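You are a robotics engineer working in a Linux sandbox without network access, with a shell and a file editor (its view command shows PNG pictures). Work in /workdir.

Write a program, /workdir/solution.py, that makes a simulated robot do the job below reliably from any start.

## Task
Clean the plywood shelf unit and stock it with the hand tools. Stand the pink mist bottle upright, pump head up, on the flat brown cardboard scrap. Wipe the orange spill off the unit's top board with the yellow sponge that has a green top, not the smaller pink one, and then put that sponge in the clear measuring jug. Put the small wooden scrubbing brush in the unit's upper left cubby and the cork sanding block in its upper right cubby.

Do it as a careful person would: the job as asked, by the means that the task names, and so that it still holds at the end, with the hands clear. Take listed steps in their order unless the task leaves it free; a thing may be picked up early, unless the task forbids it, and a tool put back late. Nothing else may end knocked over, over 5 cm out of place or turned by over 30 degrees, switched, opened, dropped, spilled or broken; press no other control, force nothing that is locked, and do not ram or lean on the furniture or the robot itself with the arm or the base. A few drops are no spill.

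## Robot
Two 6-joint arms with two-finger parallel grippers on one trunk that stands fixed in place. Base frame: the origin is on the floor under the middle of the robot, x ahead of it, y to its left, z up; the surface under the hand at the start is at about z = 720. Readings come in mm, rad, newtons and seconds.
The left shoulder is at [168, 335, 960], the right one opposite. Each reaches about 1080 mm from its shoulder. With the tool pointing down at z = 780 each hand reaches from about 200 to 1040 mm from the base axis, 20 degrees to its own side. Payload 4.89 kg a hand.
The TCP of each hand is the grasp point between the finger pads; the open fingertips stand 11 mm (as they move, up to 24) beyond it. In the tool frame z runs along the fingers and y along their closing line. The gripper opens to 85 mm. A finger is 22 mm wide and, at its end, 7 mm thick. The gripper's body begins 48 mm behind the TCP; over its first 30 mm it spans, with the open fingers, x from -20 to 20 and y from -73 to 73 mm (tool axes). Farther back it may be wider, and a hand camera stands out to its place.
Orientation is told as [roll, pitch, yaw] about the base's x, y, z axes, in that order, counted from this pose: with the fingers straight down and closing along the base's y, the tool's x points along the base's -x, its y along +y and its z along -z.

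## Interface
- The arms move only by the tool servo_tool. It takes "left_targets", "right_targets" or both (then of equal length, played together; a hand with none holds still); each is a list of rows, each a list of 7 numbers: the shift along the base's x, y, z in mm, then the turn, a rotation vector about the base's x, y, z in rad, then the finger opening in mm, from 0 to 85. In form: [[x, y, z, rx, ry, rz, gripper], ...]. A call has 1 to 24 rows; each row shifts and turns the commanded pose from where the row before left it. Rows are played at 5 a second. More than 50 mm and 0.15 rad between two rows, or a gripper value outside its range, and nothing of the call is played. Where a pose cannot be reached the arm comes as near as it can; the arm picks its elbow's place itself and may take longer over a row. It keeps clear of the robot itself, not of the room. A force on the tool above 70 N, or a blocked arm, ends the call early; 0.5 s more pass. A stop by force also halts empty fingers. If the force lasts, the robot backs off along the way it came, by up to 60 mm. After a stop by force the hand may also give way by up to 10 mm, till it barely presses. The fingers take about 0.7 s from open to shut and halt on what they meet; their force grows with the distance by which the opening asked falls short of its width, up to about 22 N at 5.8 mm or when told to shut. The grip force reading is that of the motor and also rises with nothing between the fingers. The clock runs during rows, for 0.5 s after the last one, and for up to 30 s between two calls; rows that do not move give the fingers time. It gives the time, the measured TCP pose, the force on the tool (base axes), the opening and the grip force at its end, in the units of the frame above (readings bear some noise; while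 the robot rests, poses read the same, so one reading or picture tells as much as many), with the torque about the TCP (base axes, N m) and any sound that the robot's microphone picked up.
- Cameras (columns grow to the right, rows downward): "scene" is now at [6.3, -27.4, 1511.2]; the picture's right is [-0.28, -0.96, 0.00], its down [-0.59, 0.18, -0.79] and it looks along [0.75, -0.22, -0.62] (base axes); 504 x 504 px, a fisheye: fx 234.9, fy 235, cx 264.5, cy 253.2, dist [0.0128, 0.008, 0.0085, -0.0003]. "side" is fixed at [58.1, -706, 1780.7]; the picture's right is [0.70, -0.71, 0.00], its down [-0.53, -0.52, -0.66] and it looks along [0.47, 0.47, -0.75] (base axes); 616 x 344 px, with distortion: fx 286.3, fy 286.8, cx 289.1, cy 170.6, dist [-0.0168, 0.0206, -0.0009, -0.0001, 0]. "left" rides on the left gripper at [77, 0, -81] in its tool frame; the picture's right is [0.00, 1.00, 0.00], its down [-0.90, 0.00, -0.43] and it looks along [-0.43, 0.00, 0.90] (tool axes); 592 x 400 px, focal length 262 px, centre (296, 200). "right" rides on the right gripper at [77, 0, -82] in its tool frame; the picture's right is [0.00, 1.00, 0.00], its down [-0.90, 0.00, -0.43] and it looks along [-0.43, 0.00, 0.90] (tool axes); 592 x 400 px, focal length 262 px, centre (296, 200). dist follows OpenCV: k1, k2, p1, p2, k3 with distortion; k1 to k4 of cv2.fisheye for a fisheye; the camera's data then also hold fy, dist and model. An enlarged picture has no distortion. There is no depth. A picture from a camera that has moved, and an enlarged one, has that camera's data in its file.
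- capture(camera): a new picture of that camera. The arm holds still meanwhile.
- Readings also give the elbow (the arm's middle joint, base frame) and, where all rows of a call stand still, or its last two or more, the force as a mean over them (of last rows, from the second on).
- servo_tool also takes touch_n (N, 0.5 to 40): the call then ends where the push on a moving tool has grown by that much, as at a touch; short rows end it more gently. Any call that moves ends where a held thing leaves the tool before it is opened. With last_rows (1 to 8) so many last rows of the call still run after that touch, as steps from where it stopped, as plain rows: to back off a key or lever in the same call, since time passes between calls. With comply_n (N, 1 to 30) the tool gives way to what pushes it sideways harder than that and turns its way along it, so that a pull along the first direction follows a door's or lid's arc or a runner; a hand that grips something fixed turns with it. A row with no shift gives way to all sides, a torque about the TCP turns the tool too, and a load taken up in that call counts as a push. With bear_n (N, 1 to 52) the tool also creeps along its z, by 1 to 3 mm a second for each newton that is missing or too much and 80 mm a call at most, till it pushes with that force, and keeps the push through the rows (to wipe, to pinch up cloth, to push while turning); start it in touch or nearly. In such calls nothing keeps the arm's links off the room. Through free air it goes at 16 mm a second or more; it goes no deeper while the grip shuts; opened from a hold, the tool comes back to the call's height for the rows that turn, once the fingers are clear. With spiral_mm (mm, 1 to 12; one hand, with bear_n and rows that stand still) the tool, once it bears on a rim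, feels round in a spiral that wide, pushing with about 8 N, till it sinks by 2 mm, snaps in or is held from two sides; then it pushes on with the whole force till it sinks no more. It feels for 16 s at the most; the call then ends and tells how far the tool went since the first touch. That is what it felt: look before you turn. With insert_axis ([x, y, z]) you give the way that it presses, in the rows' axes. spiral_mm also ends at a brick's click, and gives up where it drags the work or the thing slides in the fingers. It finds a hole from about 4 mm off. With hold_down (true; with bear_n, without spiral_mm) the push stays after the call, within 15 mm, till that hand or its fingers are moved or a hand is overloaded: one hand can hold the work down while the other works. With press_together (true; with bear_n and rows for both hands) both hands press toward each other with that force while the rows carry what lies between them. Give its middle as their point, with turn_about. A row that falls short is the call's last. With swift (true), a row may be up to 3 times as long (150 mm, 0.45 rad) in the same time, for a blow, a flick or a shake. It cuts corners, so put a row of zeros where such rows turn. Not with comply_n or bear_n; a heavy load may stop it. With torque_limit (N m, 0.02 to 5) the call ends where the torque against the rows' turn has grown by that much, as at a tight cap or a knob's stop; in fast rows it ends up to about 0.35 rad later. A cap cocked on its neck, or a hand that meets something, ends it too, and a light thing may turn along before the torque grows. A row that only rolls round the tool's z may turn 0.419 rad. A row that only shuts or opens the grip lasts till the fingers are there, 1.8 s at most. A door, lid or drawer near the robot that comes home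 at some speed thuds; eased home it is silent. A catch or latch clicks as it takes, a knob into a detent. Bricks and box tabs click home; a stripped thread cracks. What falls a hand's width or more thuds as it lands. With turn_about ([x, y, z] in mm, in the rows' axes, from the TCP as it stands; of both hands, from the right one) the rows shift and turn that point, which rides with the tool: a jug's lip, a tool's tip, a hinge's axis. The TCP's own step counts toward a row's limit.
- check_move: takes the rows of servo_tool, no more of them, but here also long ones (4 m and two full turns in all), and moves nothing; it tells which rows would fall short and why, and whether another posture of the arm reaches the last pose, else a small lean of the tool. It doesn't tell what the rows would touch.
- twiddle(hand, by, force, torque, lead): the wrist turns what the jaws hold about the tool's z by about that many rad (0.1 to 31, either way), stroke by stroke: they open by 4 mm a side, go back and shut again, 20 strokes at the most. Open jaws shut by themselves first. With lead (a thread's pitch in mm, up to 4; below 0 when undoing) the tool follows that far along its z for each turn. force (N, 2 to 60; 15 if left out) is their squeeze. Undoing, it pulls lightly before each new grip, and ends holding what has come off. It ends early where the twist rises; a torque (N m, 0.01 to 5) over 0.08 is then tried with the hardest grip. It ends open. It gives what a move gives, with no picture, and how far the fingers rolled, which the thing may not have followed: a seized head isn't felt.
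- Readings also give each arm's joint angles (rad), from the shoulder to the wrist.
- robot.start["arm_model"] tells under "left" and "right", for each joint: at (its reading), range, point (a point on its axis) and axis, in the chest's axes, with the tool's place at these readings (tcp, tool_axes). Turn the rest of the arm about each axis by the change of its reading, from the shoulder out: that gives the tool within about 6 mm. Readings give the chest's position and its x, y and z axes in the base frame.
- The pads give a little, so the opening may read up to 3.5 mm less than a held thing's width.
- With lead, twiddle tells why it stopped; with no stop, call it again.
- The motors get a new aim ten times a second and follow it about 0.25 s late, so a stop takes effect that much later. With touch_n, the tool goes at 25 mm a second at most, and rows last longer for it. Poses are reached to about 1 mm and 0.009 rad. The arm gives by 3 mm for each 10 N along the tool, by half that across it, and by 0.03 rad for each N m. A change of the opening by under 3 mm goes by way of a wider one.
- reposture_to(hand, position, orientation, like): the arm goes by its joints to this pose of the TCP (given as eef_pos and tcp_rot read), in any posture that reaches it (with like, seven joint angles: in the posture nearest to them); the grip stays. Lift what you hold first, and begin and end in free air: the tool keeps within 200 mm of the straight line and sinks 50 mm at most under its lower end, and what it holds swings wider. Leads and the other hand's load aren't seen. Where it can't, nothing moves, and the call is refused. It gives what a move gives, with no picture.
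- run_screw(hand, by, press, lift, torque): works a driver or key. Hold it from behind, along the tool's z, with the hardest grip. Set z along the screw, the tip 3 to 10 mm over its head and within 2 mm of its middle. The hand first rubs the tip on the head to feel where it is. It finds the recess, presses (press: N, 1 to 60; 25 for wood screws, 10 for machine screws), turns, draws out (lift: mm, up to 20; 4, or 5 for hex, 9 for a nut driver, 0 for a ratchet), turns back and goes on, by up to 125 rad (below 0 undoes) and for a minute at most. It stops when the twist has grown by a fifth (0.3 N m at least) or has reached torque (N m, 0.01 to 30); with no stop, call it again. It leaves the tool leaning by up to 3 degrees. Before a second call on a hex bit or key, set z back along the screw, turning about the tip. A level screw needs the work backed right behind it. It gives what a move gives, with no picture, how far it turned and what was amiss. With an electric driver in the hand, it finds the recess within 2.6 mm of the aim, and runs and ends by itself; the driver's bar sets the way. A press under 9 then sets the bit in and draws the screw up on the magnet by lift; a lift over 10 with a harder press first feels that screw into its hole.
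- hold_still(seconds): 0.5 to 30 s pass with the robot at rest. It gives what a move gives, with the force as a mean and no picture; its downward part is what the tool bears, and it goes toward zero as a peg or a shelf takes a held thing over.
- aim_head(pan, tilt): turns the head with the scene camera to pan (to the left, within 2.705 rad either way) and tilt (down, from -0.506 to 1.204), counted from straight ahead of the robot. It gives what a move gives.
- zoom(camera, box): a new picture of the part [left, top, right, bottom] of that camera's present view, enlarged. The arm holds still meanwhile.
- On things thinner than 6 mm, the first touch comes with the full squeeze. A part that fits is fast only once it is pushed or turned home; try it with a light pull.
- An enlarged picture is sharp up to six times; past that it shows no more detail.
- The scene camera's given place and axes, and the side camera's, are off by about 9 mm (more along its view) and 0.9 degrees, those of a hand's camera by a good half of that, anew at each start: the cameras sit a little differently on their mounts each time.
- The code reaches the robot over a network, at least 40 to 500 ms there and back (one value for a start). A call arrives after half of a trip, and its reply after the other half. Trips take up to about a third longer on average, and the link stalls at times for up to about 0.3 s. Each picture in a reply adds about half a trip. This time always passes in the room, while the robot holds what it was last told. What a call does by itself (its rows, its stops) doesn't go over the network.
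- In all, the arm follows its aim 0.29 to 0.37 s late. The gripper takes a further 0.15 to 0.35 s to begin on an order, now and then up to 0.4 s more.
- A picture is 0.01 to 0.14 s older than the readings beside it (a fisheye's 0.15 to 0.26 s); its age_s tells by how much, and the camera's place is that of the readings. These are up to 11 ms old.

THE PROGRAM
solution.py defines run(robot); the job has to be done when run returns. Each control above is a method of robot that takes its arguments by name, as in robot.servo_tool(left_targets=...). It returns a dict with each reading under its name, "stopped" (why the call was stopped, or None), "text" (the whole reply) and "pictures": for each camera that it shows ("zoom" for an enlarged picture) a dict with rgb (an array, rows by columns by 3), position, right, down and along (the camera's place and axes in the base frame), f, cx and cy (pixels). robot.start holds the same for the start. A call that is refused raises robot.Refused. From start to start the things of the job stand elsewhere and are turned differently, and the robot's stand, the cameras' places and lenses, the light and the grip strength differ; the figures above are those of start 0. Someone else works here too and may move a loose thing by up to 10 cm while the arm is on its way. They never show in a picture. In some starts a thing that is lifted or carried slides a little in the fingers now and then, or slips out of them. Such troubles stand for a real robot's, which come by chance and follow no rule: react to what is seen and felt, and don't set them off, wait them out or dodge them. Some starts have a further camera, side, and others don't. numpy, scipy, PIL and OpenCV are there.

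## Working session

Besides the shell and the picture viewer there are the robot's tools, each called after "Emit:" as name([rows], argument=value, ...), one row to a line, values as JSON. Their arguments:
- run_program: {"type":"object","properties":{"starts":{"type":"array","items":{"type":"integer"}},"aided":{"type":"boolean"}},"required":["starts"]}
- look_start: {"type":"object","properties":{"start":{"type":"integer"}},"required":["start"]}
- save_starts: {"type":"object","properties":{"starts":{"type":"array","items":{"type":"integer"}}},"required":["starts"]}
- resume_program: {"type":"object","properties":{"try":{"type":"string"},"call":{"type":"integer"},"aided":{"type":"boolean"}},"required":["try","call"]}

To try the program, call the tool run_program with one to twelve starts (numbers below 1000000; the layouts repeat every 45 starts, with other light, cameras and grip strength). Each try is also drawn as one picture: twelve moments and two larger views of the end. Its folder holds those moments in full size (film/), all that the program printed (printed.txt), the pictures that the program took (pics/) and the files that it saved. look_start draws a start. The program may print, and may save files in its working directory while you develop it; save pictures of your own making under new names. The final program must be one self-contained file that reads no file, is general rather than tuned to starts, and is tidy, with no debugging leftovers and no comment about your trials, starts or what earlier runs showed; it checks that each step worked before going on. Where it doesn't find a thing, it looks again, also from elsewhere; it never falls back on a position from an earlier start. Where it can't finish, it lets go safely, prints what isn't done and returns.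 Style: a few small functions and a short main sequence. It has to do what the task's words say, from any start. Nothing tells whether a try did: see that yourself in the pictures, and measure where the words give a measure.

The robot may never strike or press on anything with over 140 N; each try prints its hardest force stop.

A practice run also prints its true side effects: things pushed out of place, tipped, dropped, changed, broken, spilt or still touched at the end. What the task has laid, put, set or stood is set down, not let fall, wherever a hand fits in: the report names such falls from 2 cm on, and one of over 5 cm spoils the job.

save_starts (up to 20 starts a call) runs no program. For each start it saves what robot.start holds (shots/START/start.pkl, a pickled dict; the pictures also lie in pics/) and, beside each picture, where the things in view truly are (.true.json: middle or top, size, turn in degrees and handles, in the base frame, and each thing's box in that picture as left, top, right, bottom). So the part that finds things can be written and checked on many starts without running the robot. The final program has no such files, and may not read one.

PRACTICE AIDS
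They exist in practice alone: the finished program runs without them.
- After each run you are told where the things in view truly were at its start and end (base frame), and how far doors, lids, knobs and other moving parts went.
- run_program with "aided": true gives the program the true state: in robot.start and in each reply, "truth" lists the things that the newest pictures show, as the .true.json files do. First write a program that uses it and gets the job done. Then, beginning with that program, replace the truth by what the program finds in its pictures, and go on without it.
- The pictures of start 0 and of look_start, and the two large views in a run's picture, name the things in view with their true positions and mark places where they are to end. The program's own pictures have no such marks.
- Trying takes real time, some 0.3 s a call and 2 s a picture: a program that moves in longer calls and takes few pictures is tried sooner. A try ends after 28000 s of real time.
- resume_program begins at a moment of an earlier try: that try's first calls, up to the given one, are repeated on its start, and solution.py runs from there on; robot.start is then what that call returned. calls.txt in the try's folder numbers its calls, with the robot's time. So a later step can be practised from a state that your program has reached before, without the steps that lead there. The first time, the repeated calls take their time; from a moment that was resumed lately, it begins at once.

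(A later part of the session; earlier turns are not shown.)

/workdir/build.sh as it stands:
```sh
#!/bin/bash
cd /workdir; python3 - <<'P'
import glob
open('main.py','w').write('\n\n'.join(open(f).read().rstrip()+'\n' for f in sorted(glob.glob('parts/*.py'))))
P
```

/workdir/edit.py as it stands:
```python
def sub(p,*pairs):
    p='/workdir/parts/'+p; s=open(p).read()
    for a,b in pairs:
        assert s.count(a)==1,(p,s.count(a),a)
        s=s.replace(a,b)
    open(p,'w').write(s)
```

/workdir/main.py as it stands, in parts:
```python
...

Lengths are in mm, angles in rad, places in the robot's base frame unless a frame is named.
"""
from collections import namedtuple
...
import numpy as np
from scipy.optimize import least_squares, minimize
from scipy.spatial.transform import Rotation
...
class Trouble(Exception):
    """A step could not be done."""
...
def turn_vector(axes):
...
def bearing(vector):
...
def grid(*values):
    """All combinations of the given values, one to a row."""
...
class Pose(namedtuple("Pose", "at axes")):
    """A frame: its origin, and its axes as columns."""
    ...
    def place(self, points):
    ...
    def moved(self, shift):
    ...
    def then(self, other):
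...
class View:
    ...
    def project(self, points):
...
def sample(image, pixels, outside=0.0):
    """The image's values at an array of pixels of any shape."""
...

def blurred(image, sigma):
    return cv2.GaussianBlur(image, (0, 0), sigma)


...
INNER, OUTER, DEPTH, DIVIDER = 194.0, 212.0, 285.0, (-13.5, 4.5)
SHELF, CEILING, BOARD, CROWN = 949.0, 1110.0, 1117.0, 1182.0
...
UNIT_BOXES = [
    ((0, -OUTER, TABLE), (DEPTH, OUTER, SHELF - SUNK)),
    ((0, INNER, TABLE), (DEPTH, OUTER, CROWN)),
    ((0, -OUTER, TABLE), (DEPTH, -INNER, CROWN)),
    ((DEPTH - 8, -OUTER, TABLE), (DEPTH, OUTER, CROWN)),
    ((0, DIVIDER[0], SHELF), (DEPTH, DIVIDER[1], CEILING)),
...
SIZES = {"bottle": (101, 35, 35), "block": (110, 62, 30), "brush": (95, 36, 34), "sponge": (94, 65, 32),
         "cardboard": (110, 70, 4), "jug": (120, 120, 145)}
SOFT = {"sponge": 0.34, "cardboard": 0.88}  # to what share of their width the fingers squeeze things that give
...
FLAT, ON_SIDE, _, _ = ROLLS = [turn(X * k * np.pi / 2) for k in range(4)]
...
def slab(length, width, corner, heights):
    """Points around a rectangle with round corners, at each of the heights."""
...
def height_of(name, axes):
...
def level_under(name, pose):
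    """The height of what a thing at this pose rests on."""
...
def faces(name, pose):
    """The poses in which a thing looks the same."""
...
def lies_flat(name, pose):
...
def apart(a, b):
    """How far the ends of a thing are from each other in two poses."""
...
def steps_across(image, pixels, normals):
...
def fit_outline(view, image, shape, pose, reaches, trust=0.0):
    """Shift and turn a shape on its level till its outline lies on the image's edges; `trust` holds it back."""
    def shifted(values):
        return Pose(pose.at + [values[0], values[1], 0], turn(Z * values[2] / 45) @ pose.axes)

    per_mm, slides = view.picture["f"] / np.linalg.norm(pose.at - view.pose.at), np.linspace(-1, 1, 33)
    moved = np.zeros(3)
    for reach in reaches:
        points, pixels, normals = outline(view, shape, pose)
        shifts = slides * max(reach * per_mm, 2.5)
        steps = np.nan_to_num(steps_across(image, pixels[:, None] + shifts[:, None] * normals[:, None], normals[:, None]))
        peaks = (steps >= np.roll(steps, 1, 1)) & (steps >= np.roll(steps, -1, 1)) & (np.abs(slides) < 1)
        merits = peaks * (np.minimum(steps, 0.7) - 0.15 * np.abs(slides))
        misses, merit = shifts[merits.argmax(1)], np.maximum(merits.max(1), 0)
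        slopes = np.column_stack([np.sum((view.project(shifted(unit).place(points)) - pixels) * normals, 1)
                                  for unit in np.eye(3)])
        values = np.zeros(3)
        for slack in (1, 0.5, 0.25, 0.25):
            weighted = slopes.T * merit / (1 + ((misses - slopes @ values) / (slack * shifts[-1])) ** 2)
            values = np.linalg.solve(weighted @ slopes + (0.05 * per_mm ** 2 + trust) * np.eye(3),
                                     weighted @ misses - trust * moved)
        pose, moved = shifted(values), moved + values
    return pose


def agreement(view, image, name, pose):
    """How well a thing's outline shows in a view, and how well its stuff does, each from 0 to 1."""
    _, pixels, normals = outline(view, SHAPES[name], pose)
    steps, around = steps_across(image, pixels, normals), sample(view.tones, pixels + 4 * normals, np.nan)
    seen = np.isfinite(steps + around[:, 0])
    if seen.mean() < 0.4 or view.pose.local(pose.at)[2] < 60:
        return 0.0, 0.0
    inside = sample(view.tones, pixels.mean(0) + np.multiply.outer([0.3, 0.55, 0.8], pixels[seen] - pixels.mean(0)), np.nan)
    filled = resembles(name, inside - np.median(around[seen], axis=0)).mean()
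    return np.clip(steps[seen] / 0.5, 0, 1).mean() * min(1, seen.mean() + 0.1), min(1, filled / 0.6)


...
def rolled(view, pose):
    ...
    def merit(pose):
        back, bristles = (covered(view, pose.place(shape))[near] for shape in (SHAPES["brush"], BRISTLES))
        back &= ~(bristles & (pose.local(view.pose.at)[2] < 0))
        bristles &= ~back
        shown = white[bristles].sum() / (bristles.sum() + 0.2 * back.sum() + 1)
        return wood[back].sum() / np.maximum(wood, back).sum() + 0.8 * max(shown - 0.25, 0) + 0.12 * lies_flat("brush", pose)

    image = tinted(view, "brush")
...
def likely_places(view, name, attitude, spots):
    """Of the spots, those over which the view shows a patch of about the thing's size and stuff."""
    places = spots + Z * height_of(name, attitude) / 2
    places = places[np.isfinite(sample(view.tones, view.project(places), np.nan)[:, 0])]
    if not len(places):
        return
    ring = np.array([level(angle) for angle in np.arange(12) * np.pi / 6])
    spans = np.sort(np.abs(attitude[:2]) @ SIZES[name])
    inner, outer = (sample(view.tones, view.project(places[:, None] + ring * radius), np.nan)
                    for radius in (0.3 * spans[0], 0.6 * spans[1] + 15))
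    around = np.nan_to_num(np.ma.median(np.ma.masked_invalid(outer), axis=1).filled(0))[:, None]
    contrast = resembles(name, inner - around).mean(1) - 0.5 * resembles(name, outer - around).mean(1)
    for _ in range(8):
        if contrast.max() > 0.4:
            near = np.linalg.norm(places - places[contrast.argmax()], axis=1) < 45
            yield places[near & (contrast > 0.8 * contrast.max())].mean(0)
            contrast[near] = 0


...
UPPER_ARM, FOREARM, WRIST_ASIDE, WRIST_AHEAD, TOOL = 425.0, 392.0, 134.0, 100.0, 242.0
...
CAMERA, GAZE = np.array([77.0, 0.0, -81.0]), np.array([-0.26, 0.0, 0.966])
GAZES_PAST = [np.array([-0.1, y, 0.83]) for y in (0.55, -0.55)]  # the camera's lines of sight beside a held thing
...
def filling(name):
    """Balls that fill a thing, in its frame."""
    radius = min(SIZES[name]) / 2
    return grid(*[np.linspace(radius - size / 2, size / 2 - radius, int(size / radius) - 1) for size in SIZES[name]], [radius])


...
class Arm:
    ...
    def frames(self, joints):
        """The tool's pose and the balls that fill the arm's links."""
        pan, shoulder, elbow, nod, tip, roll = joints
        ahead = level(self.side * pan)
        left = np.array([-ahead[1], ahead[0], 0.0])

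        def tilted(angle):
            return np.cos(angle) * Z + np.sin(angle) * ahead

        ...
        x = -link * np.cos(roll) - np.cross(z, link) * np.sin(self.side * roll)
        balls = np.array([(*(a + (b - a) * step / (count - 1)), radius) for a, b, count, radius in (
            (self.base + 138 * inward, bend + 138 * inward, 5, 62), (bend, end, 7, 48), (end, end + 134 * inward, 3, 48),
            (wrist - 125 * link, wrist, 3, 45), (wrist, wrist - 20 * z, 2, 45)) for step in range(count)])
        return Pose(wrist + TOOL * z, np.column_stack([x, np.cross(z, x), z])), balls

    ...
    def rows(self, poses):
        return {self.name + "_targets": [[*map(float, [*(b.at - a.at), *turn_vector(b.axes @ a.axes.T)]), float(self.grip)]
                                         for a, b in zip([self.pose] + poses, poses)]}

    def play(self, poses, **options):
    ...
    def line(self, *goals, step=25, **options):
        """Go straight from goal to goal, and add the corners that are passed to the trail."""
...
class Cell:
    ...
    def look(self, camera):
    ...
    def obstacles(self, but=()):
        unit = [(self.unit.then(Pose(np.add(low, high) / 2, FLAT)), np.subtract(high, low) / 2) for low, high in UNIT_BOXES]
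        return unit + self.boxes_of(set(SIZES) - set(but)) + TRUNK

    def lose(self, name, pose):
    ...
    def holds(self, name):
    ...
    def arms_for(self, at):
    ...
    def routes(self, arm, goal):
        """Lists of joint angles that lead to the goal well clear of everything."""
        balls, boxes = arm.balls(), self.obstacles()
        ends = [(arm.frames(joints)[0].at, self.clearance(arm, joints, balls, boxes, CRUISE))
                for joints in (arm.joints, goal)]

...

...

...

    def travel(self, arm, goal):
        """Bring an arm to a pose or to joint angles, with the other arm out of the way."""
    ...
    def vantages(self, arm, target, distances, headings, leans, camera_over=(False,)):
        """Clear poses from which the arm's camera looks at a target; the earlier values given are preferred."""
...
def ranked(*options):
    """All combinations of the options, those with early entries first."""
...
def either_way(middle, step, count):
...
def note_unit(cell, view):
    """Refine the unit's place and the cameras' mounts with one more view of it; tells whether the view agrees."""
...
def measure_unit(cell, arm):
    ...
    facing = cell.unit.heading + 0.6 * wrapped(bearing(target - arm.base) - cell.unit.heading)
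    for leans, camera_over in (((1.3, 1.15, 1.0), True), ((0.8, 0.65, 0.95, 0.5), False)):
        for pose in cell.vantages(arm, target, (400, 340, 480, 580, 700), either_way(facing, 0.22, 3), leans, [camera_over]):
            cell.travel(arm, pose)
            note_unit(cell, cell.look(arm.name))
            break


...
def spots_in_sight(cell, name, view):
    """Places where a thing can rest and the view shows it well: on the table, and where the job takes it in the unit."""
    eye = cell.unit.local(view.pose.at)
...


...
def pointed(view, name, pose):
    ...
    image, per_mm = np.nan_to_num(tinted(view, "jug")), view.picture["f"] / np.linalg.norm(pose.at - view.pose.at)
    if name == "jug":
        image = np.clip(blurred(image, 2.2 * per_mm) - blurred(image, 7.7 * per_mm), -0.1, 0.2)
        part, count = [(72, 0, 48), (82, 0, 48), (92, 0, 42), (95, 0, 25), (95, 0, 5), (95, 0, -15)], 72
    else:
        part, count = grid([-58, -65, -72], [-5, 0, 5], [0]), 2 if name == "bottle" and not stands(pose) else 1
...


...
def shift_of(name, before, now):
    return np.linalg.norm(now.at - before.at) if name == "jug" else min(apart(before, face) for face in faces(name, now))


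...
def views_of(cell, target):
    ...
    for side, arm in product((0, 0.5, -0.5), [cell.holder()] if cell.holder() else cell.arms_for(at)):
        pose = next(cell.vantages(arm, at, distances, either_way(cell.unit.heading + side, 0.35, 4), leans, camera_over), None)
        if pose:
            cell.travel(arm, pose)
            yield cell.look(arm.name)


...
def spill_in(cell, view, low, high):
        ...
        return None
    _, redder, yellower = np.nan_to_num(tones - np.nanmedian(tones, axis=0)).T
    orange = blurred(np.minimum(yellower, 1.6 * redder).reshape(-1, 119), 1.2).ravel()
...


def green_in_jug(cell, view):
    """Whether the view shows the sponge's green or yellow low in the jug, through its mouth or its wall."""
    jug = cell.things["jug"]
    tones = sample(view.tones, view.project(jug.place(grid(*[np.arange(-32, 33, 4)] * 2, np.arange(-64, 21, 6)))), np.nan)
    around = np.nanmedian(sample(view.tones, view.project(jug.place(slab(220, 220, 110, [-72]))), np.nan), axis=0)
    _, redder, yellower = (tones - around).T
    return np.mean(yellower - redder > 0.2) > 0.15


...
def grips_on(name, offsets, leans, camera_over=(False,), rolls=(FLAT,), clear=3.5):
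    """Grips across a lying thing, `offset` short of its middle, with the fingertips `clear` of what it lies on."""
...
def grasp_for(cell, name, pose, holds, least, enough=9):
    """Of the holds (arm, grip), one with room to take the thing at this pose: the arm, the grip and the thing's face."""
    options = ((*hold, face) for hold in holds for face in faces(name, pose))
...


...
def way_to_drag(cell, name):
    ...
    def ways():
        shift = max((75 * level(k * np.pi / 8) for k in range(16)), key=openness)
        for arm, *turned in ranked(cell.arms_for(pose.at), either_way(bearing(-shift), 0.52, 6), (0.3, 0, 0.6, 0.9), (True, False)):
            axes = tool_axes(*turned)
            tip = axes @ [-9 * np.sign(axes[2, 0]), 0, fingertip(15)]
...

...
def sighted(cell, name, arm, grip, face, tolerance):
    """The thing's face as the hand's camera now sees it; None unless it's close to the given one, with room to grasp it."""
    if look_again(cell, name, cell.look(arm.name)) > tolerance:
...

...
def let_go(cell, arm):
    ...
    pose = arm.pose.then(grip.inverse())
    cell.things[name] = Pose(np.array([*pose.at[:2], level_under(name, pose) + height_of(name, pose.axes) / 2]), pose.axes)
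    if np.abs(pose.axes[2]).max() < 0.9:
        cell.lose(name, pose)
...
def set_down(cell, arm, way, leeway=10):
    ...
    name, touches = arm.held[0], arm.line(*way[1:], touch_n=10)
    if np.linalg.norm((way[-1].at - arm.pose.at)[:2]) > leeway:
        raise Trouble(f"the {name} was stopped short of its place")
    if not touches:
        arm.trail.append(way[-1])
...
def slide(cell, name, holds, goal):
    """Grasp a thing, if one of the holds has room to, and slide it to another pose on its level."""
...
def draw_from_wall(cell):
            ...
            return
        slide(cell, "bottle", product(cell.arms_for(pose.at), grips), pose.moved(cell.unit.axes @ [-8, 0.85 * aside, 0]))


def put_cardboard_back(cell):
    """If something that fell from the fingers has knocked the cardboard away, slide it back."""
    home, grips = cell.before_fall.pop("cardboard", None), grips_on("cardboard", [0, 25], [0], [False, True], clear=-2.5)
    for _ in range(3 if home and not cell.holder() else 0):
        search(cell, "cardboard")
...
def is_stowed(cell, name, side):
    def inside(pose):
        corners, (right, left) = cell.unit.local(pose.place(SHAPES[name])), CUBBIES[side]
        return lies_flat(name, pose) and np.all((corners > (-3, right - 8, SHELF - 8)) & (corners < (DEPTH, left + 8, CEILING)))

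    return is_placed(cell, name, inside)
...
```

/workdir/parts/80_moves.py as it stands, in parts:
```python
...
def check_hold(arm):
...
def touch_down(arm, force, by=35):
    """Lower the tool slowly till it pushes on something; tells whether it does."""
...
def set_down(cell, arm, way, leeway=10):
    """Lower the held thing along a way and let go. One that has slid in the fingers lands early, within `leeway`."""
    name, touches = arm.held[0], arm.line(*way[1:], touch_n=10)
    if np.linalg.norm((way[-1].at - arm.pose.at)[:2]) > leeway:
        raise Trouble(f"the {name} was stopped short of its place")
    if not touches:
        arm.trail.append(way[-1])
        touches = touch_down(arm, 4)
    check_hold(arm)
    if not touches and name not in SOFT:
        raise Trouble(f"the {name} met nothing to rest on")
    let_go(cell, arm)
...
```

```bash
cd /workdir && cp main.py /tmp/main_before.py && cat > /tmp/e.py <<'EOF'
from edit import sub
sub('00_head.py',
('''Lengths are in mm, angles in rad, places in the robot's base frame unless a frame is named.
''','''The head's camera finds the unit, the hands' cameras find the loose things and the spill. Each step of the job is an
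action and a check by sight; the action is repeated till the check holds. See `run` at the end.

Lengths are in mm, angles in rad, places in the robot's base frame unless a frame is named.
'''),
('least_squares, minimize','least_squares'))
sub('35_finding.py',
('''        steps = np.nan_to_num(steps_across(image, pixels[:, None] + shifts[:, None] * normals[:, None], normals[:, None]))
''','''        rays = pixels[:, None] + shifts[:, None] * normals[:, None]
        steps = np.nan_to_num(steps_across(image, rays, normals[:, None]))
'''),
('''    inside = sample(view.tones, pixels.mean(0) + np.multiply.outer([0.3, 0.55, 0.8], pixels[seen] - pixels.mean(0)), np.nan)
''','''    middle = pixels.mean(0)
    inside = sample(view.tones, middle + np.multiply.outer([0.3, 0.55, 0.8], pixels[seen] - middle), np.nan)
'''),
('''        shown = white[bristles].sum() / (bristles.sum() + 0.2 * back.sum() + 1)
        return wood[back].sum() / np.maximum(wood, back).sum() + 0.8 * max(shown - 0.25, 0) + 0.12 * lies_flat("brush", pose)
''','''        wooden = wood[back].sum() / np.maximum(wood, back).sum()
        bristly = white[bristles].sum() / (bristles.sum() + 0.2 * back.sum() + 1)
        return wooden + 0.8 * max(bristly - 0.25, 0) + 0.12 * lies_flat("brush", pose)
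'''))
sub('40_arm.py',
('''    return grid(*[np.linspace(radius - size / 2, size / 2 - radius, int(size / radius) - 1) for size in SIZES[name]], [radius])
''','''    middles = [np.linspace(radius - size / 2, size / 2 - radius, int(size / radius) - 1) for size in SIZES[name]]
    return grid(*middles, [radius])
'''),
('''        balls = np.array([(*(a + (b - a) * step / (count - 1)), radius) for a, b, count, radius in (
            (self.base + 138 * inward, bend + 138 * inward, 5, 62), (bend, end, 7, 48), (end, end + 134 * inward, 3, 48),
            (wrist - 125 * link, wrist, 3, 45), (wrist, wrist - 20 * z, 2, 45)) for step in range(count)])
''','''        rods = [(self.base + 138 * inward, bend + 138 * inward, 5, 62), (bend, end, 7, 48),
                (end, end + WRIST_ASIDE * inward, 3, 48), (wrist - 125 * link, wrist, 3, 45),
                (wrist, wrist - 20 * z, 2, 45)]
        balls = np.array([(*(a + (b - a) * step / (count - 1)), radius)
                          for a, b, count, radius in rods for step in range(count)])
'''),
('''        return {self.name + "_targets": [[*map(float, [*(b.at - a.at), *turn_vector(b.axes @ a.axes.T)]), float(self.grip)]
                                         for a, b in zip([self.pose] + poses, poses)]}
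''','''        steps = zip([self.pose] + poses, poses)
        rows = [[*(b.at - a.at), *turn_vector(b.axes @ a.axes.T), self.grip] for a, b in steps]
        return {self.name + "_targets": np.array(rows).tolist()}
'''))
sub('50_cell.py',
('''        unit = [(self.unit.then(Pose(np.add(low, high) / 2, FLAT)), np.subtract(high, low) / 2) for low, high in UNIT_BOXES]
''','''        unit = [(self.unit.then(Pose(np.add(low, high) / 2, FLAT)), np.subtract(high, low) / 2)
                for low, high in UNIT_BOXES]
'''),
('''        balls, boxes = arm.balls(), self.obstacles()
        for distance, gaze, *turned in ranked(distances, GAZES_PAST if arm.held else [GAZE], headings, leans, camera_over):
''','''        balls, boxes, gazes = arm.balls(), self.obstacles(), GAZES_PAST if arm.held else [GAZE]
        for distance, gaze, *turned in ranked(distances, gazes, headings, leans, camera_over):
'''),
('''    for leans, camera_over in (((1.3, 1.15, 1.0), True), ((0.8, 0.65, 0.95, 0.5), False)):
        for pose in cell.vantages(arm, target, (400, 340, 480, 580, 700), either_way(facing, 0.22, 3), leans, [camera_over]):
            cell.travel(arm, pose)
            note_unit(cell, cell.look(arm.name))
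            break
''','''    for leans, camera_over in (((1.3, 1.15, 1.0), [True]), ((0.8, 0.65, 0.95, 0.5), [False])):
        poses = cell.vantages(arm, target, (400, 340, 480, 580, 700), either_way(facing, 0.22, 3), leans, camera_over)
        for pose in islice(poses, 3):
            with suppress(Trouble):
                cell.travel(arm, pose)
                if note_unit(cell, cell.look(arm.name)):
                    break
'''))
sub('60_seeing.py',
('''"""Places where a thing can rest and the view shows it well: on the table, and where the job takes it in the unit."""''',
 '''"""Places where a thing can rest and the view shows it well: on the table, and in or on the unit."""'''),
('''    return np.linalg.norm(now.at - before.at) if name == "jug" else min(apart(before, face) for face in faces(name, now))
''','''    if name == "jug":
        return np.linalg.norm(now.at - before.at)
    return min(apart(before, face) for face in faces(name, now))
'''),
('''        pose = next(cell.vantages(arm, at, distances, either_way(cell.unit.heading + side, 0.35, 4), leans, camera_over), None)
        if pose:
''','''        headings = either_way(cell.unit.heading + side, 0.35, 4)
        for pose in islice(cell.vantages(arm, at, distances, headings, leans, camera_over), 1):
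'''),
('''    jug = cell.things["jug"]
    tones = sample(view.tones, view.project(jug.place(grid(*[np.arange(-32, 33, 4)] * 2, np.arange(-64, 21, 6)))), np.nan)
    around = np.nanmedian(sample(view.tones, view.project(jug.place(slab(220, 220, 110, [-72]))), np.nan), axis=0)
    _, redder, yellower = (tones - around).T
''','''    across = np.arange(-32, 33, 4)
    inside, around = (sample(view.tones, view.project(cell.things["jug"].place(points)), np.nan)
                      for points in (grid(across, across, np.arange(-64, 21, 6)), slab(220, 220, 110, [-72])))
    _, redder, yellower = (inside - usual(around, axis=0)).T
'''),
('tones - np.nanmedian(tones, axis=0)','tones - usual(tones, axis=0)'))
sub('10_view.py',
('''def blurred(image, sigma):
''','''def usual(tones, axis):
    """The median of the tones that aren't blanked."""
    return np.ma.median(np.ma.masked_invalid(tones), axis=axis).filled(0)


def blurred(image, sigma):
'''))
sub('35_finding.py',
('''    around = np.nan_to_num(np.ma.median(np.ma.masked_invalid(outer), axis=1).filled(0))[:, None]
''','''    around = usual(outer, axis=1)[:, None]
'''))
sub('70_plans.py',
('''"""Of the holds (arm, grip), one with room to take the thing at this pose: the arm, the grip and the thing's face."""''',
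 '''"""Of the holds (arm, grip), one with room to take the thing at this pose, as (arm, grip, the thing's face)."""'''),
('''        for arm, *turned in ranked(cell.arms_for(pose.at), either_way(bearing(-shift), 0.52, 6), (0.3, 0, 0.6, 0.9), (True, False)):
''','''        headings = either_way(bearing(-shift), 0.52, 6)
        for arm, *turned in ranked(cell.arms_for(pose.at), headings, (0.3, 0, 0.6, 0.9), (True, False)):
'''))
sub('80_moves.py',
('''"""The thing's face as the hand's camera now sees it; None unless it's close to the given one, with room to grasp it."""''',
 '''"""The thing's face as the hand now sees it; None unless it's close to the given one, with room to grasp it."""'''),
('''    cell.things[name] = Pose(np.array([*pose.at[:2], level_under(name, pose) + height_of(name, pose.axes) / 2]), pose.axes)
''','''    height = level_under(name, pose) + height_of(name, pose.axes) / 2
    cell.things[name] = Pose(np.array([*pose.at[:2], height]), pose.axes)
'''),
('''    if np.linalg.norm((way[-1].at - arm.pose.at)[:2]) > leeway:
        raise Trouble(f"the {name} was stopped short of its place")
''','''    if np.linalg.norm((way[-1].at - arm.pose.at)[:2]) > leeway:
        raise Trouble(f"the {name} didn't reach its place ({touches})")
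'''))
sub('90_job.py',
('''        slide(cell, "bottle", product(cell.arms_for(pose.at), grips), pose.moved(cell.unit.axes @ [-8, 0.85 * aside, 0]))
''','''        goal = pose.moved(cell.unit.axes @ [-8, 0.85 * aside, 0])
        slide(cell, "bottle", product(cell.arms_for(pose.at), grips), goal)
'''),
('''    home, grips = cell.before_fall.pop("cardboard", None), grips_on("cardboard", [0, 25], [0], [False, True], clear=-2.5)
''','''    home = cell.before_fall.pop("cardboard", None)
    grips = grips_on("cardboard", [0, 25], [0], [False, True], clear=-2.5)
'''),
('''        return lies_flat(name, pose) and np.all((corners > (-3, right - 8, SHELF - 8)) & (corners < (DEPTH, left + 8, CEILING)))
''','''        within = (corners > (-3, right - 8, SHELF - 8)) & (corners < (DEPTH, left + 8, CEILING))
        return lies_flat(name, pose) and within.all()
'''))
EOF
PYTHONPATH=. python /tmp/e.py; ./build.sh; awk 'length>120' main.py; python - <<'EOF'
import numpy as np, warnings
warnings.simplefilter('error')
import sys; sys.path.insert(0,'/workdir')
from main import *
a=np.full((24,3),np.nan,np.float32); print(usual(a,0)); a[3]=1; a[5]=2; print(usual(a,0)); print(usual(np.random.rand(24,3),0)); print(usual(np.random.rand(5,12,3),1).shape)
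b=np.full((2,12,3),np.nan); b[0]=1; print(usual(b,1))
EOF
(time OMP_NUM_THREADS=1 python -W ignore fake.py 3) 2>&1 | tail -5
```

```text
[0. 0. 0.]
[1.5 1.5 1.5]
[0.49811632 0.44650417 0.59421692]
(5, 3)
[[1. 1. 1.]
 [0. 0. 0.]]
3 11s bot:r69 bot:r60 spo:r54o bru:r50 up12 blo:r49 up12

real	0m11.279s
user	0m11.157s
sys	0m0.068s
```

```bash
cd /workdir && cat > /tmp/e.py <<'EOF'
from edit import sub
sub('80_moves.py',
('''    name, touches = arm.held[0], arm.line(*way[1:], touch_n=10)
    if np.linalg.norm((way[-1].at - arm.pose.at)[:2]) > leeway:
        raise Trouble(f"the {name} didn't reach its place ({touches})")
    if not touches:
        arm.trail.append(way[-1])
        touches = touch_down(arm, 4)
    check_hold(arm)
    if not touches and name not in SOFT:
''','''    name, stopped = arm.held[0], arm.line(*way[1:], touch_n=10)
    check_hold(arm)
    if np.linalg.norm((way[-1].at - arm.pose.at)[:2]) > leeway:
        raise Trouble(f"the {name} didn't reach its place ({stopped})")
    arm.trail.append(arm.pose)
    if not (touch_down(arm, 4) or stopped or name in SOFT):
'''))
EOF
PYTHONPATH=. python /tmp/e.py; ./build.sh; cp exp_res.py solution.py
```

```text
(no output)
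```

Emit:
resume_program(try="029_start91", call=289, aided=true)

```text
start 91: the program ran to its end; ended at 778 s after 41 calls; force stops 0; side effects: none; picture: runs/035_start91/film.png
truly, at the start (base frame, mm): mist bottle middle [969.0, 131.0, 966.0], turned -91.0 degrees; cardboard scrap middle [622.0, 178.0, 722.0], turned -178.0 degrees; sponge middle [498.0, -72.0, 736.0]; measuring jug middle [571.0, -405.0, 792.0], turned -6.0 degrees; small scrubbing brush middle [499.0, 105.0, 737.0], turned -64.0 degrees; upper left cubby top [1040.0, 87.0, 949.0], turned -90.0 degrees; sanding block middle [619.0, -22.0, 735.0], turned 152.0 degrees; upper right cubby top [1040.0, -116.0, 949.0], turned -90.0 degrees
truly, at the end (base frame, mm): mist bottle middle [622.0, 178.0, 778.0], turned 67.0 degrees; cardboard scrap middle [622.0, 178.0, 722.0], turned -177.0 degrees; sponge middle [549.0, -403.0, 771.0]; measuring jug middle [571.0, -405.0, 792.0], turned -6.0 degrees; small scrubbing brush middle [961.0, 87.0, 966.0], turned -180.0 degrees; sanding block middle [968.0, -116.0, 964.0], turned -180.0 degrees; upper right cubby top [1040.0, -116.0, 949.0], turned -90.0 degrees
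truly, parts that move: plywood drawer slides from 0 (shut) to 190 (open) mm: 0 at the start, 0 to 0 on the way, 0 at the end; mist button slides from 0 (shut) to 5 (open) mm: -0 at the start, -0 to -0 on the way, -0 at the end
Trouble: the block didn't reach its place (stopped in row 5 (left hand): the force on the tool changed by as much as was asked; the commanded pose now lies on the row's line, as far along as the tool got)
True
```

```bash
cd /workdir && cp main.py solution.py && grep -n -E "open\(|import |pickle|truth" solution.py
```

```text
8:from collections import namedtuple
9:from contextlib import suppress
10:from copy import copy
11:from functools import lru_cache, partial
12:from itertools import islice, product
14:import cv2
15:import numpy as np
16:from scipy.optimize import least_squares
17:from scipy.spatial.transform import Rotation
```

Emit:
run_program(starts=[111,112,113,114,115,116,117,118,119,135,136,137])

```text
start 111: the program ran to its end; ended at 482 s after 188 calls; force stops 0; side effects: none; picture: runs/036_start111/film.png
truly, at the start (base frame, mm): mist bottle middle [869.0, 331.0, 966.0], turned -91.0 degrees; cardboard scrap middle [363.0, 593.0, 722.0], turned -103.0 degrees; sponge middle [297.0, 62.0, 736.0]; measuring jug middle [419.0, -241.0, 792.0], turned 116.0 degrees; small scrubbing brush middle [570.0, 282.0, 737.0], turned 105.0 degrees; upper left cubby top [940.0, 287.0, 949.0], turned -90.0 degrees; sanding block middle [462.0, 136.0, 735.0], turned 82.0 degrees; upper right cubby top [940.0, 84.0, 949.0], turned -90.0 degrees; mist button middle [787.0, 333.0, 966.0], slid to -0.0 (shut 0.0, open 5.0)
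truly, at the end (base frame, mm): mist bottle middle [362.0, 593.0, 778.0], turned 180.0 degrees; cardboard scrap middle [363.0, 593.0, 722.0], turned -103.0 degrees; sponge middle [430.0, -263.0, 772.0]; measuring jug middle [419.0, -241.0, 792.0], turned 116.0 degrees; small scrubbing brush middle [861.0, 287.0, 966.0], turned 1.0 degrees; upper left cubby top [940.0, 287.0, 949.0], turned -90.0 degrees; sanding block middle [873.0, 84.0, 964.0], turned 0.0 degrees; upper right cubby top [940.0, 84.0, 949.0], turned -90.0 degrees
truly, parts that move: mist button slides from 0 (shut) to 5 (open) mm: -0 at the start, -0 to -0 on the way, -0 at the end; plywood drawer slides from 0 (shut) to 190 (open) mm: 0 at the start, 0 to 0 on the way, 0 at the end; spray cleaner trigger turns from 0 (shut) to 20 (open) degrees: -0 at the start, -0 to -0 on the way, -0 at the end
The job is done.

start 112: the program ran to its end; ended at 494 s after 206 calls; force stops 0; side effects: none; picture: runs/036_start112/film.png
truly, at the start (base frame, mm): mist bottle middle [869.0, 331.0, 966.0], turned -91.0 degrees; cardboard scrap middle [398.0, 445.0, 722.0], turned 17.0 degrees; sponge middle [514.0, 183.0, 736.0]; measuring jug middle [375.0, -303.0, 792.0], turned -148.0 degrees; small scrubbing brush middle [298.0, 279.0, 737.0], turned 99.0 degrees; upper left cubby top [940.0, 287.0, 949.0], turned -90.0 degrees; sanding block middle [319.0, 98.0, 735.0], turned 34.0 degrees; upper right cubby top [940.0, 84.0, 949.0], turned -90.0 degrees
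truly, at the end (base frame, mm): mist bottle middle [399.0, 445.0, 778.0], turned 154.0 degrees; cardboard scrap middle [398.0, 445.0, 722.0], turned 17.0 degrees; sponge middle [386.0, -287.0, 771.0]; measuring jug middle [375.0, -303.0, 792.0], turned -148.0 degrees; small scrubbing brush middle [862.0, 288.0, 966.0], turned -180.0 degrees; upper left cubby top [940.0, 287.0, 949.0], turned -90.0 degrees; sanding block middle [868.0, 85.0, 964.0], turned -179.0 degrees; upper right cubby top [940.0, 84.0, 949.0], turned -90.0 degrees
truly, parts that move: mist button slides from 0 (shut) to 5 (open) mm: -0 at the start, -0 to -0 on the way, -0 at the end; plywood drawer slides from 0 (shut) to 190 (open) mm: 0 at the start, 0 to 0 on the way, 0 at the end; spray cleaner trigger turns from 0 (shut) to 20 (open) degrees: -0 at the start, -0 to -0 on the way, -0 at the end
The job is done.

start 113: the program ran to its end; ended at 1210 s after 479 calls; force stops 0; side effects: none; picture: runs/036_start113/film.png
truly, at the start (base frame, mm): mist bottle middle [663.0, 637.0, 966.0], turned -46.0 degrees; cardboard scrap middle [381.0, 320.0, 722.0], turned -129.0 degrees; sponge middle [631.0, -41.0, 736.0]; measuring jug middle [721.0, -152.0, 792.0], turned -137.0 degrees; small scrubbing brush middle [500.0, 212.0, 737.0], turned -47.0 degrees; upper left cubby top [744.0, 656.0, 949.0], turned -45.0 degrees; sanding block middle [660.0, 95.0, 735.0], turned -27.0 degrees; upper right cubby top [888.0, 512.0, 949.0], turned -45.0 degrees
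truly, at the end (base frame, mm): mist bottle middle [380.0, 320.0, 778.0], turned 13.0 degrees; cardboard scrap middle [381.0, 321.0, 722.0], turned -129.0 degrees; sponge middle [727.0, -139.0, 771.0]; measuring jug middle [721.0, -152.0, 792.0], turned -137.0 degrees; small scrubbing brush middle [690.0, 601.0, 966.0], turned -135.0 degrees; upper left cubby top [744.0, 656.0, 949.0], turned -45.0 degrees; sanding block middle [838.0, 463.0, 964.0], turned -135.0 degrees; upper right cubby top [888.0, 512.0, 949.0], turned -45.0 degrees
truly, parts that move: mist button slides from 0 (shut) to 5 (open) mm: -0 at the start, -0 to -0 on the way, -0 at the end; plywood drawer slides from 0 (shut) to 190 (open) mm: 0 at the start, 0 to 0 on the way, 0 at the end; spray cleaner trigger turns from 0 (shut) to 20 (open) degrees: -0 at the start, -0 to -0 on the way, -0 at the end
Trouble: reaching for the brush: stopped in row 5 (left hand): the force on the tool changed by as much as was asked; the commanded pose now lies on the row's line, as far along as the tool got
Trouble: withdrawing the hand: stopped in row 9 (left hand): the held thing left the tool; the commanded pose is now the measured one
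Trouble: the brush has left the fingers
Trouble: withdrawing the hand: stopped in row 16 (left hand): the held thing left the tool; the commanded pose is now the measured one
Trouble: withdrawing the hand: stopped in row 15 (left hand): the held thing left the tool; the commanded pose is now the measured one
Trouble: the left arm didn't arrive (stopped in row 10 (left hand): the held thing left the tool; the commanded pose is now the measured one)
Trouble: withdrawing the hand: stopped in row 10 (left hand): the held thing left the tool; the commanded pose is now the measured one
Trouble: the left arm didn't arrive (stopped in row 24 (left hand): the held thing left the tool; the commanded pose is now the measured one)
The job is done.

start 114: the program ran to its end; ended at 731 s after 284 calls; force stops 0; side effects: none; picture: runs/036_start114/film.png
truly, at the start (base frame, mm): mist bottle middle [919.0, 181.0, 966.0], turned -91.0 degrees; cardboard scrap middle [475.0, 394.0, 722.0], turned -27.0 degrees; sponge middle [559.0, -135.0, 736.0]; measuring jug middle [379.0, -244.0, 792.0], turned 146.0 degrees; small scrubbing brush middle [350.0, 155.0, 737.0], turned -35.0 degrees; upper left cubby top [990.0, 137.0, 949.0], turned -90.0 degrees; sanding block middle [427.0, 40.0, 735.0], turned -101.0 degrees; upper right cubby top [990.0, -66.0, 949.0], turned -90.0 degrees
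truly, at the end (base frame, mm): mist bottle middle [476.0, 394.0, 778.0], turned -154.0 degrees; cardboard scrap middle [475.0, 394.0, 722.0], turned -27.0 degrees; sponge middle [401.0, -247.0, 772.0]; measuring jug middle [379.0, -244.0, 792.0], turned 146.0 degrees; small scrubbing brush middle [914.0, 136.0, 966.0], turned -180.0 degrees; upper left cubby top [990.0, 137.0, 949.0], turned -90.0 degrees; sanding block middle [919.0, -66.0, 964.0], turned 0.0 degrees; upper right cubby top [990.0, -66.0, 949.0], turned -90.0 degrees
truly, parts that move: mist button slides from 0 (shut) to 5 (open) mm: -0 at the start, -0 to -0 on the way, -0 at the end; plywood drawer slides from 0 (shut) to 190 (open) mm: 0 at the start, 0 to 0 on the way, 0 at the end; spray cleaner trigger turns from 0 (shut) to 20 (open) degrees: -0 at the start, -0 to -0 on the way, -0 at the end
Trouble: the left arm didn't arrive (stopped in row 24 (left hand): the held thing left the tool; the commanded pose is now the measured one)
Trouble: withdrawing the hand: stopped in row 8 (left hand): the held thing left the tool; the commanded pose is now the measured one
Trouble: withdrawing the hand: stopped in row 15 (left hand): the held thing left the tool; the commanded pose is now the measured one
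The job is done.

start 115: the program ran to its end; ended at 662 s after 271 calls; force stops 0; side effects: none; picture: runs/036_start115/film.png
truly, at the start (base frame, mm): mist bottle middle [969.0, 131.0, 966.0], turned -91.0 degrees; cardboard scrap middle [390.0, 387.0, 722.0], turned 40.0 degrees; sponge middle [369.0, -105.0, 736.0]; measuring jug middle [397.0, -410.0, 792.0], turned -88.0 degrees; small scrubbing brush middle [538.0, 67.0, 737.0], turned 114.0 degrees; upper left cubby top [1040.0, 87.0, 949.0], turned -90.0 degrees; sanding block middle [615.0, -72.0, 735.0], turned 29.0 degrees; upper right cubby top [1040.0, -116.0, 949.0], turned -90.0 degrees
truly, at the end (base frame, mm): mist bottle middle [390.0, 386.0, 778.0], turned 24.0 degrees; cardboard scrap middle [390.0, 387.0, 722.0], turned 40.0 degrees; sponge middle [401.0, -391.0, 771.0]; measuring jug middle [397.0, -410.0, 792.0], turned -88.0 degrees; small scrubbing brush middle [961.0, 88.0, 966.0], turned 0.0 degrees; upper left cubby top [1040.0, 87.0, 949.0], turned -90.0 degrees; sanding block middle [970.0, -108.0, 964.0], turned 1.0 degrees; upper right cubby top [1040.0, -116.0, 949.0], turned -90.0 degrees
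truly, parts that move: mist button slides from 0 (shut) to 5 (open) mm: -0 at the start, -0 to -0 on the way, -0 at the end; plywood drawer slides from 0 (shut) to 190 (open) mm: 0 at the start, 0 to 0 on the way, 0 at the end
The job is done.

start 116: the program ran to its end; ended at 507 s after 197 calls; force stops 0; side effects: none; picture: runs/036_start116/film.png
truly, at the start (base frame, mm): mist bottle middle [919.0, 181.0, 966.0], turned -91.0 degrees; cardboard scrap middle [372.0, 442.0, 722.0], turned -113.0 degrees; sponge middle [619.0, -241.0, 736.0]; measuring jug middle [371.0, -383.0, 792.0], turned -62.0 degrees; small scrubbing brush middle [507.0, 7.0, 737.0], turned -120.0 degrees; upper left cubby top [990.0, 137.0, 949.0], turned -90.0 degrees; sanding block middle [408.0, -106.0, 735.0], turned 18.0 degrees; upper right cubby top [990.0, -66.0, 949.0], turned -90.0 degrees
truly, at the end (base frame, mm): mist bottle middle [371.0, 443.0, 778.0], turned -176.0 degrees; cardboard scrap middle [372.0, 442.0, 722.0], turned -113.0 degrees; sponge middle [367.0, -372.0, 771.0]; measuring jug middle [371.0, -383.0, 792.0], turned -61.0 degrees; small scrubbing brush middle [911.0, 138.0, 966.0], turned 1.0 degrees; upper left cubby top [990.0, 137.0, 949.0], turned -90.0 degrees; sanding block middle [923.0, -66.0, 964.0], turned -180.0 degrees; upper right cubby top [990.0, -66.0, 949.0], turned -90.0 degrees
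truly, parts that move: mist button slides from 0 (shut) to 5 (open) mm: -0 at the start, -0 to -0 on the way, -0 at the end; plywood drawer slides from 0 (shut) to 190 (open) mm: 0 at the start, 0 to 0 on the way, 0 at the end
The job is done.

start 117: the program ran to its end; ended at 596 s after 240 calls; force stops 0; side effects: none; picture: runs/036_start117/film.png
truly, at the start (base frame, mm): mist bottle middle [592.0, 566.0, 966.0], turned -46.0 degrees; cardboard scrap middle [367.0, 470.0, 722.0], turned 56.0 degrees; sponge middle [520.0, 170.0, 736.0]; measuring jug middle [564.0, -73.0, 792.0], turned -122.0 degrees; small scrubbing brush middle [241.0, 74.0, 737.0], turned 135.0 degrees; upper left cubby top [674.0, 585.0, 949.0], turned -45.0 degrees; sanding block middle [418.0, 132.0, 735.0], turned 128.0 degrees; upper right cubby top [818.0, 441.0, 949.0], turned -45.0 degrees; mist button middle [533.0, 509.0, 966.0], slid to -0.0 (shut 0.0, open 5.0)
truly, at the end (base frame, mm): mist bottle middle [366.0, 473.0, 778.0], turned -171.0 degrees; cardboard scrap middle [367.0, 470.0, 722.0], turned 56.0 degrees; sponge middle [568.0, -54.0, 771.0]; measuring jug middle [564.0, -73.0, 792.0], turned -122.0 degrees; small scrubbing brush middle [617.0, 529.0, 966.0], turned 45.0 degrees; upper left cubby top [674.0, 585.0, 949.0], turned -45.0 degrees; sanding block middle [768.0, 394.0, 964.0], turned 45.0 degrees; upper right cubby top [818.0, 441.0, 949.0], turned -45.0 degrees
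truly, parts that move: mist button slides from 0 (shut) to 5 (open) mm: -0 at the start, -0 to -0 on the way, -0 at the end; plywood drawer slides from 0 (shut) to 190 (open) mm: 0 at the start, 0 to 0 on the way, 0 at the end
The job is done.

start 118: the program ran to its end; ended at 549 s after 211 calls; force stops 0; side effects: none; picture: runs/036_start118/film.png
truly, at the start (base frame, mm): mist bottle middle [592.0, 778.0, 966.0], turned -46.0 degrees; cardboard scrap middle [396.0, 643.0, 722.0], turned 180.0 degrees; sponge middle [547.0, 399.0, 736.0]; measuring jug middle [585.0, 41.0, 792.0], turned -55.0 degrees; small scrubbing brush middle [419.0, 458.0, 737.0], turned -93.0 degrees; upper left cubby top [674.0, 797.0, 949.0], turned -45.0 degrees; sanding block middle [396.0, 314.0, 735.0], turned 136.0 degrees; upper right cubby top [818.0, 653.0, 949.0], turned -45.0 degrees
truly, at the end (base frame, mm): mist bottle middle [400.0, 646.0, 778.0], turned 153.0 degrees; cardboard scrap middle [396.0, 643.0, 722.0], turned 180.0 degrees; sponge middle [572.0, 58.0, 771.0]; measuring jug middle [585.0, 41.0, 792.0], turned -55.0 degrees; small scrubbing brush middle [620.0, 742.0, 966.0], turned 46.0 degrees; upper left cubby top [674.0, 797.0, 949.0], turned -45.0 degrees; sanding block middle [770.0, 605.0, 964.0], turned -135.0 degrees; upper right cubby top [818.0, 653.0, 949.0], turned -45.0 degrees
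truly, parts that move: mist button slides from 0 (shut) to 5 (open) mm: -0 at the start, -0 to -0 on the way, -0 at the end; plywood drawer slides from 0 (shut) to 190 (open) mm: 0 at the start, 0 to 0 on the way, 0 at the end
The job is done.

start 119: the program ran to its end; ended at 822 s after 295 calls; force stops 0; side effects: none; picture: runs/036_start119/film.png
truly, at the start (base frame, mm): mist bottle middle [969.0, 331.0, 966.0], turned -91.0 degrees; cardboard scrap middle [392.0, 297.0, 722.0], turned 83.0 degrees; sponge middle [507.0, 42.0, 736.0]; measuring jug middle [456.0, -289.0, 792.0], turned 75.0 degrees; small scrubbing brush middle [572.0, 223.0, 737.0], turned -16.0 degrees; upper left cubby top [1040.0, 287.0, 949.0], turned -90.0 degrees; sanding block middle [397.0, 159.0, 735.0], turned 80.0 degrees; upper right cubby top [1040.0, 84.0, 949.0], turned -90.0 degrees
truly, at the end (base frame, mm): mist bottle middle [392.0, 297.0, 778.0], turned 129.0 degrees; cardboard scrap middle [392.0, 297.0, 722.0], turned 83.0 degrees; sponge middle [446.0, -295.0, 771.0]; measuring jug middle [456.0, -289.0, 792.0], turned 75.0 degrees; small scrubbing brush middle [964.0, 287.0, 966.0], turned 0.0 degrees; upper left cubby top [1040.0, 287.0, 949.0], turned -90.0 degrees; sanding block middle [975.0, 84.0, 964.0], turned 0.0 degrees; upper right cubby top [1040.0, 84.0, 949.0], turned -90.0 degrees
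truly, parts that move: mist button slides from 0 (shut) to 5 (open) mm: -0 at the start, -0 to -0 on the way, -0 at the end; plywood drawer slides from 0 (shut) to 190 (open) mm: 0 at the start, 0 to 0 on the way, 0 at the end; spray cleaner trigger turns from 0 (shut) to 20 (open) degrees: -0 at the start, -0 to -0 on the way, -0 at the end
Trouble: the fingers didn't close on the brush as planned
Trouble: the left arm didn't arrive (stopped in row 14 (left hand): the held thing left the tool; the commanded pose is now the measured one)
Trouble: the left arm didn't arrive (stopped in row 11 (left hand): the held thing left the tool; the commanded pose is now the measured one)
The job is done.

start 135: the program ran to its end; ended at 557 s after 217 calls; force stops 0; side effects: none; picture: runs/036_start135/film.png
truly, at the start (base frame, mm): mist bottle middle [919.0, 131.0, 966.0], turned -91.0 degrees; cardboard scrap middle [494.0, 247.0, 722.0], turned -51.0 degrees; sponge middle [436.0, -184.0, 736.0]; measuring jug middle [431.0, -570.0, 792.0], turned 27.0 degrees; small scrubbing brush middle [483.0, 81.0, 737.0], turned -161.0 degrees; upper left cubby top [990.0, 87.0, 949.0], turned -90.0 degrees; sanding block middle [509.0, -55.0, 735.0], turned -103.0 degrees; upper right cubby top [990.0, -116.0, 949.0], turned -90.0 degrees
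truly, at the end (base frame, mm): mist bottle middle [498.0, 245.0, 778.0], turned 69.0 degrees; cardboard scrap middle [494.0, 247.0, 722.0], turned -51.0 degrees; sponge middle [428.0, -581.0, 772.0]; measuring jug middle [431.0, -570.0, 792.0], turned 27.0 degrees; small scrubbing brush middle [911.0, 87.0, 966.0], turned -179.0 degrees; upper left cubby top [990.0, 87.0, 949.0], turned -90.0 degrees; sanding block middle [921.0, -116.0, 964.0], turned -180.0 degrees; upper right cubby top [990.0, -116.0, 949.0], turned -90.0 degrees
truly, parts that move: mist button slides from 0 (shut) to 5 (open) mm: -0 at the start, -0 to -0 on the way, -0 at the end; plywood drawer slides from 0 (shut) to 190 (open) mm: 0 at the start, 0 to 0 on the way, 0 at the end; spray cleaner trigger turns from 0 (shut) to 20 (open) degrees: -0 at the start, -0 to -0 on the way, -0 at the end
The job is done.

start 136: the program ran to its end; ended at 550 s after 213 calls; force stops 0; side effects: none; picture: runs/036_start136/film.png
truly, at the start (base frame, mm): mist bottle middle [969.0, 131.0, 966.0], turned -91.0 degrees; cardboard scrap middle [622.0, 178.0, 722.0], turned -178.0 degrees; sponge middle [498.0, -72.0, 736.0]; measuring jug middle [571.0, -405.0, 792.0], turned -6.0 degrees; small scrubbing brush middle [499.0, 105.0, 737.0], turned -64.0 degrees; upper left cubby top [1040.0, 87.0, 949.0], turned -90.0 degrees; sanding block middle [619.0, -22.0, 735.0], turned 152.0 degrees; upper right cubby top [1040.0, -116.0, 949.0], turned -90.0 degrees
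truly, at the end (base frame, mm): mist bottle middle [622.0, 179.0, 778.0], turned 67.0 degrees; cardboard scrap middle [622.0, 178.0, 722.0], turned -178.0 degrees; sponge middle [550.0, -399.0, 771.0]; measuring jug middle [571.0, -405.0, 792.0], turned -6.0 degrees; small scrubbing brush middle [964.0, 88.0, 966.0], turned 1.0 degrees; upper left cubby top [1040.0, 87.0, 949.0], turned -90.0 degrees; sanding block middle [968.0, -114.0, 964.0], turned -180.0 degrees; upper right cubby top [1040.0, -116.0, 949.0], turned -90.0 degrees
truly, parts that move: mist button slides from 0 (shut) to 5 (open) mm: -0 at the start, -0 to -0 on the way, -0 at the end; plywood drawer slides from 0 (shut) to 190 (open) mm: 0 at the start, 0 to 0 on the way, 0 at the end; spray cleaner trigger turns from 0 (shut) to 20 (open) degrees: -0 at the start, -0 to -0 on the way, -0 at the end
The job is done.

start 137: the program ran to its end; ended at 604 s after 233 calls; force stops 0; side effects: none; picture: runs/036_start137/film.png
truly, at the start (base frame, mm): mist bottle middle [969.0, 131.0, 966.0], turned -91.0 degrees; cardboard scrap middle [725.0, 279.0, 722.0], turned 157.0 degrees; sponge middle [563.0, -127.0, 736.0]; measuring jug middle [534.0, -506.0, 792.0], turned -106.0 degrees; small scrubbing brush middle [620.0, 92.0, 737.0], turned -112.0 degrees; upper left cubby top [1040.0, 87.0, 949.0], turned -90.0 degrees; sanding block middle [415.0, -26.0, 735.0], turned 163.0 degrees; upper right cubby top [1040.0, -116.0, 949.0], turned -90.0 degrees
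truly, at the end (base frame, mm): mist bottle middle [731.0, 280.0, 778.0], turned 78.0 degrees; cardboard scrap middle [725.0, 279.0, 722.0], turned 157.0 degrees; sponge middle [537.0, -491.0, 771.0]; measuring jug middle [534.0, -506.0, 792.0], turned -106.0 degrees; small scrubbing brush middle [965.0, 86.0, 966.0], turned -180.0 degrees; upper left cubby top [1040.0, 87.0, 949.0], turned -90.0 degrees; sanding block middle [970.0, -116.0, 964.0], turned 0.0 degrees; upper right cubby top [1040.0, -116.0, 949.0], turned -90.0 degrees
truly, parts that move: mist button slides from 0 (shut) to 5 (open) mm: -0 at the start, -0 to -0 on the way, -0 at the end; plywood drawer slides from 0 (shut) to 190 (open) mm: 0 at the start, 0 to 0 on the way, 0 at the end; spray cleaner trigger turns from 0 (shut) to 20 (open) degrees: -0 at the start, -0 to -0 on the way, -0 at the end
Trouble: withdrawing the hand: stopped in row 10 (left hand): the held thing left the tool; the commanded pose is now the measured one
Trouble: the left arm didn't arrive (stopped in row 20 (left hand): the held thing left the tool; the commanded pose is now the measured one)
The job is done.
```

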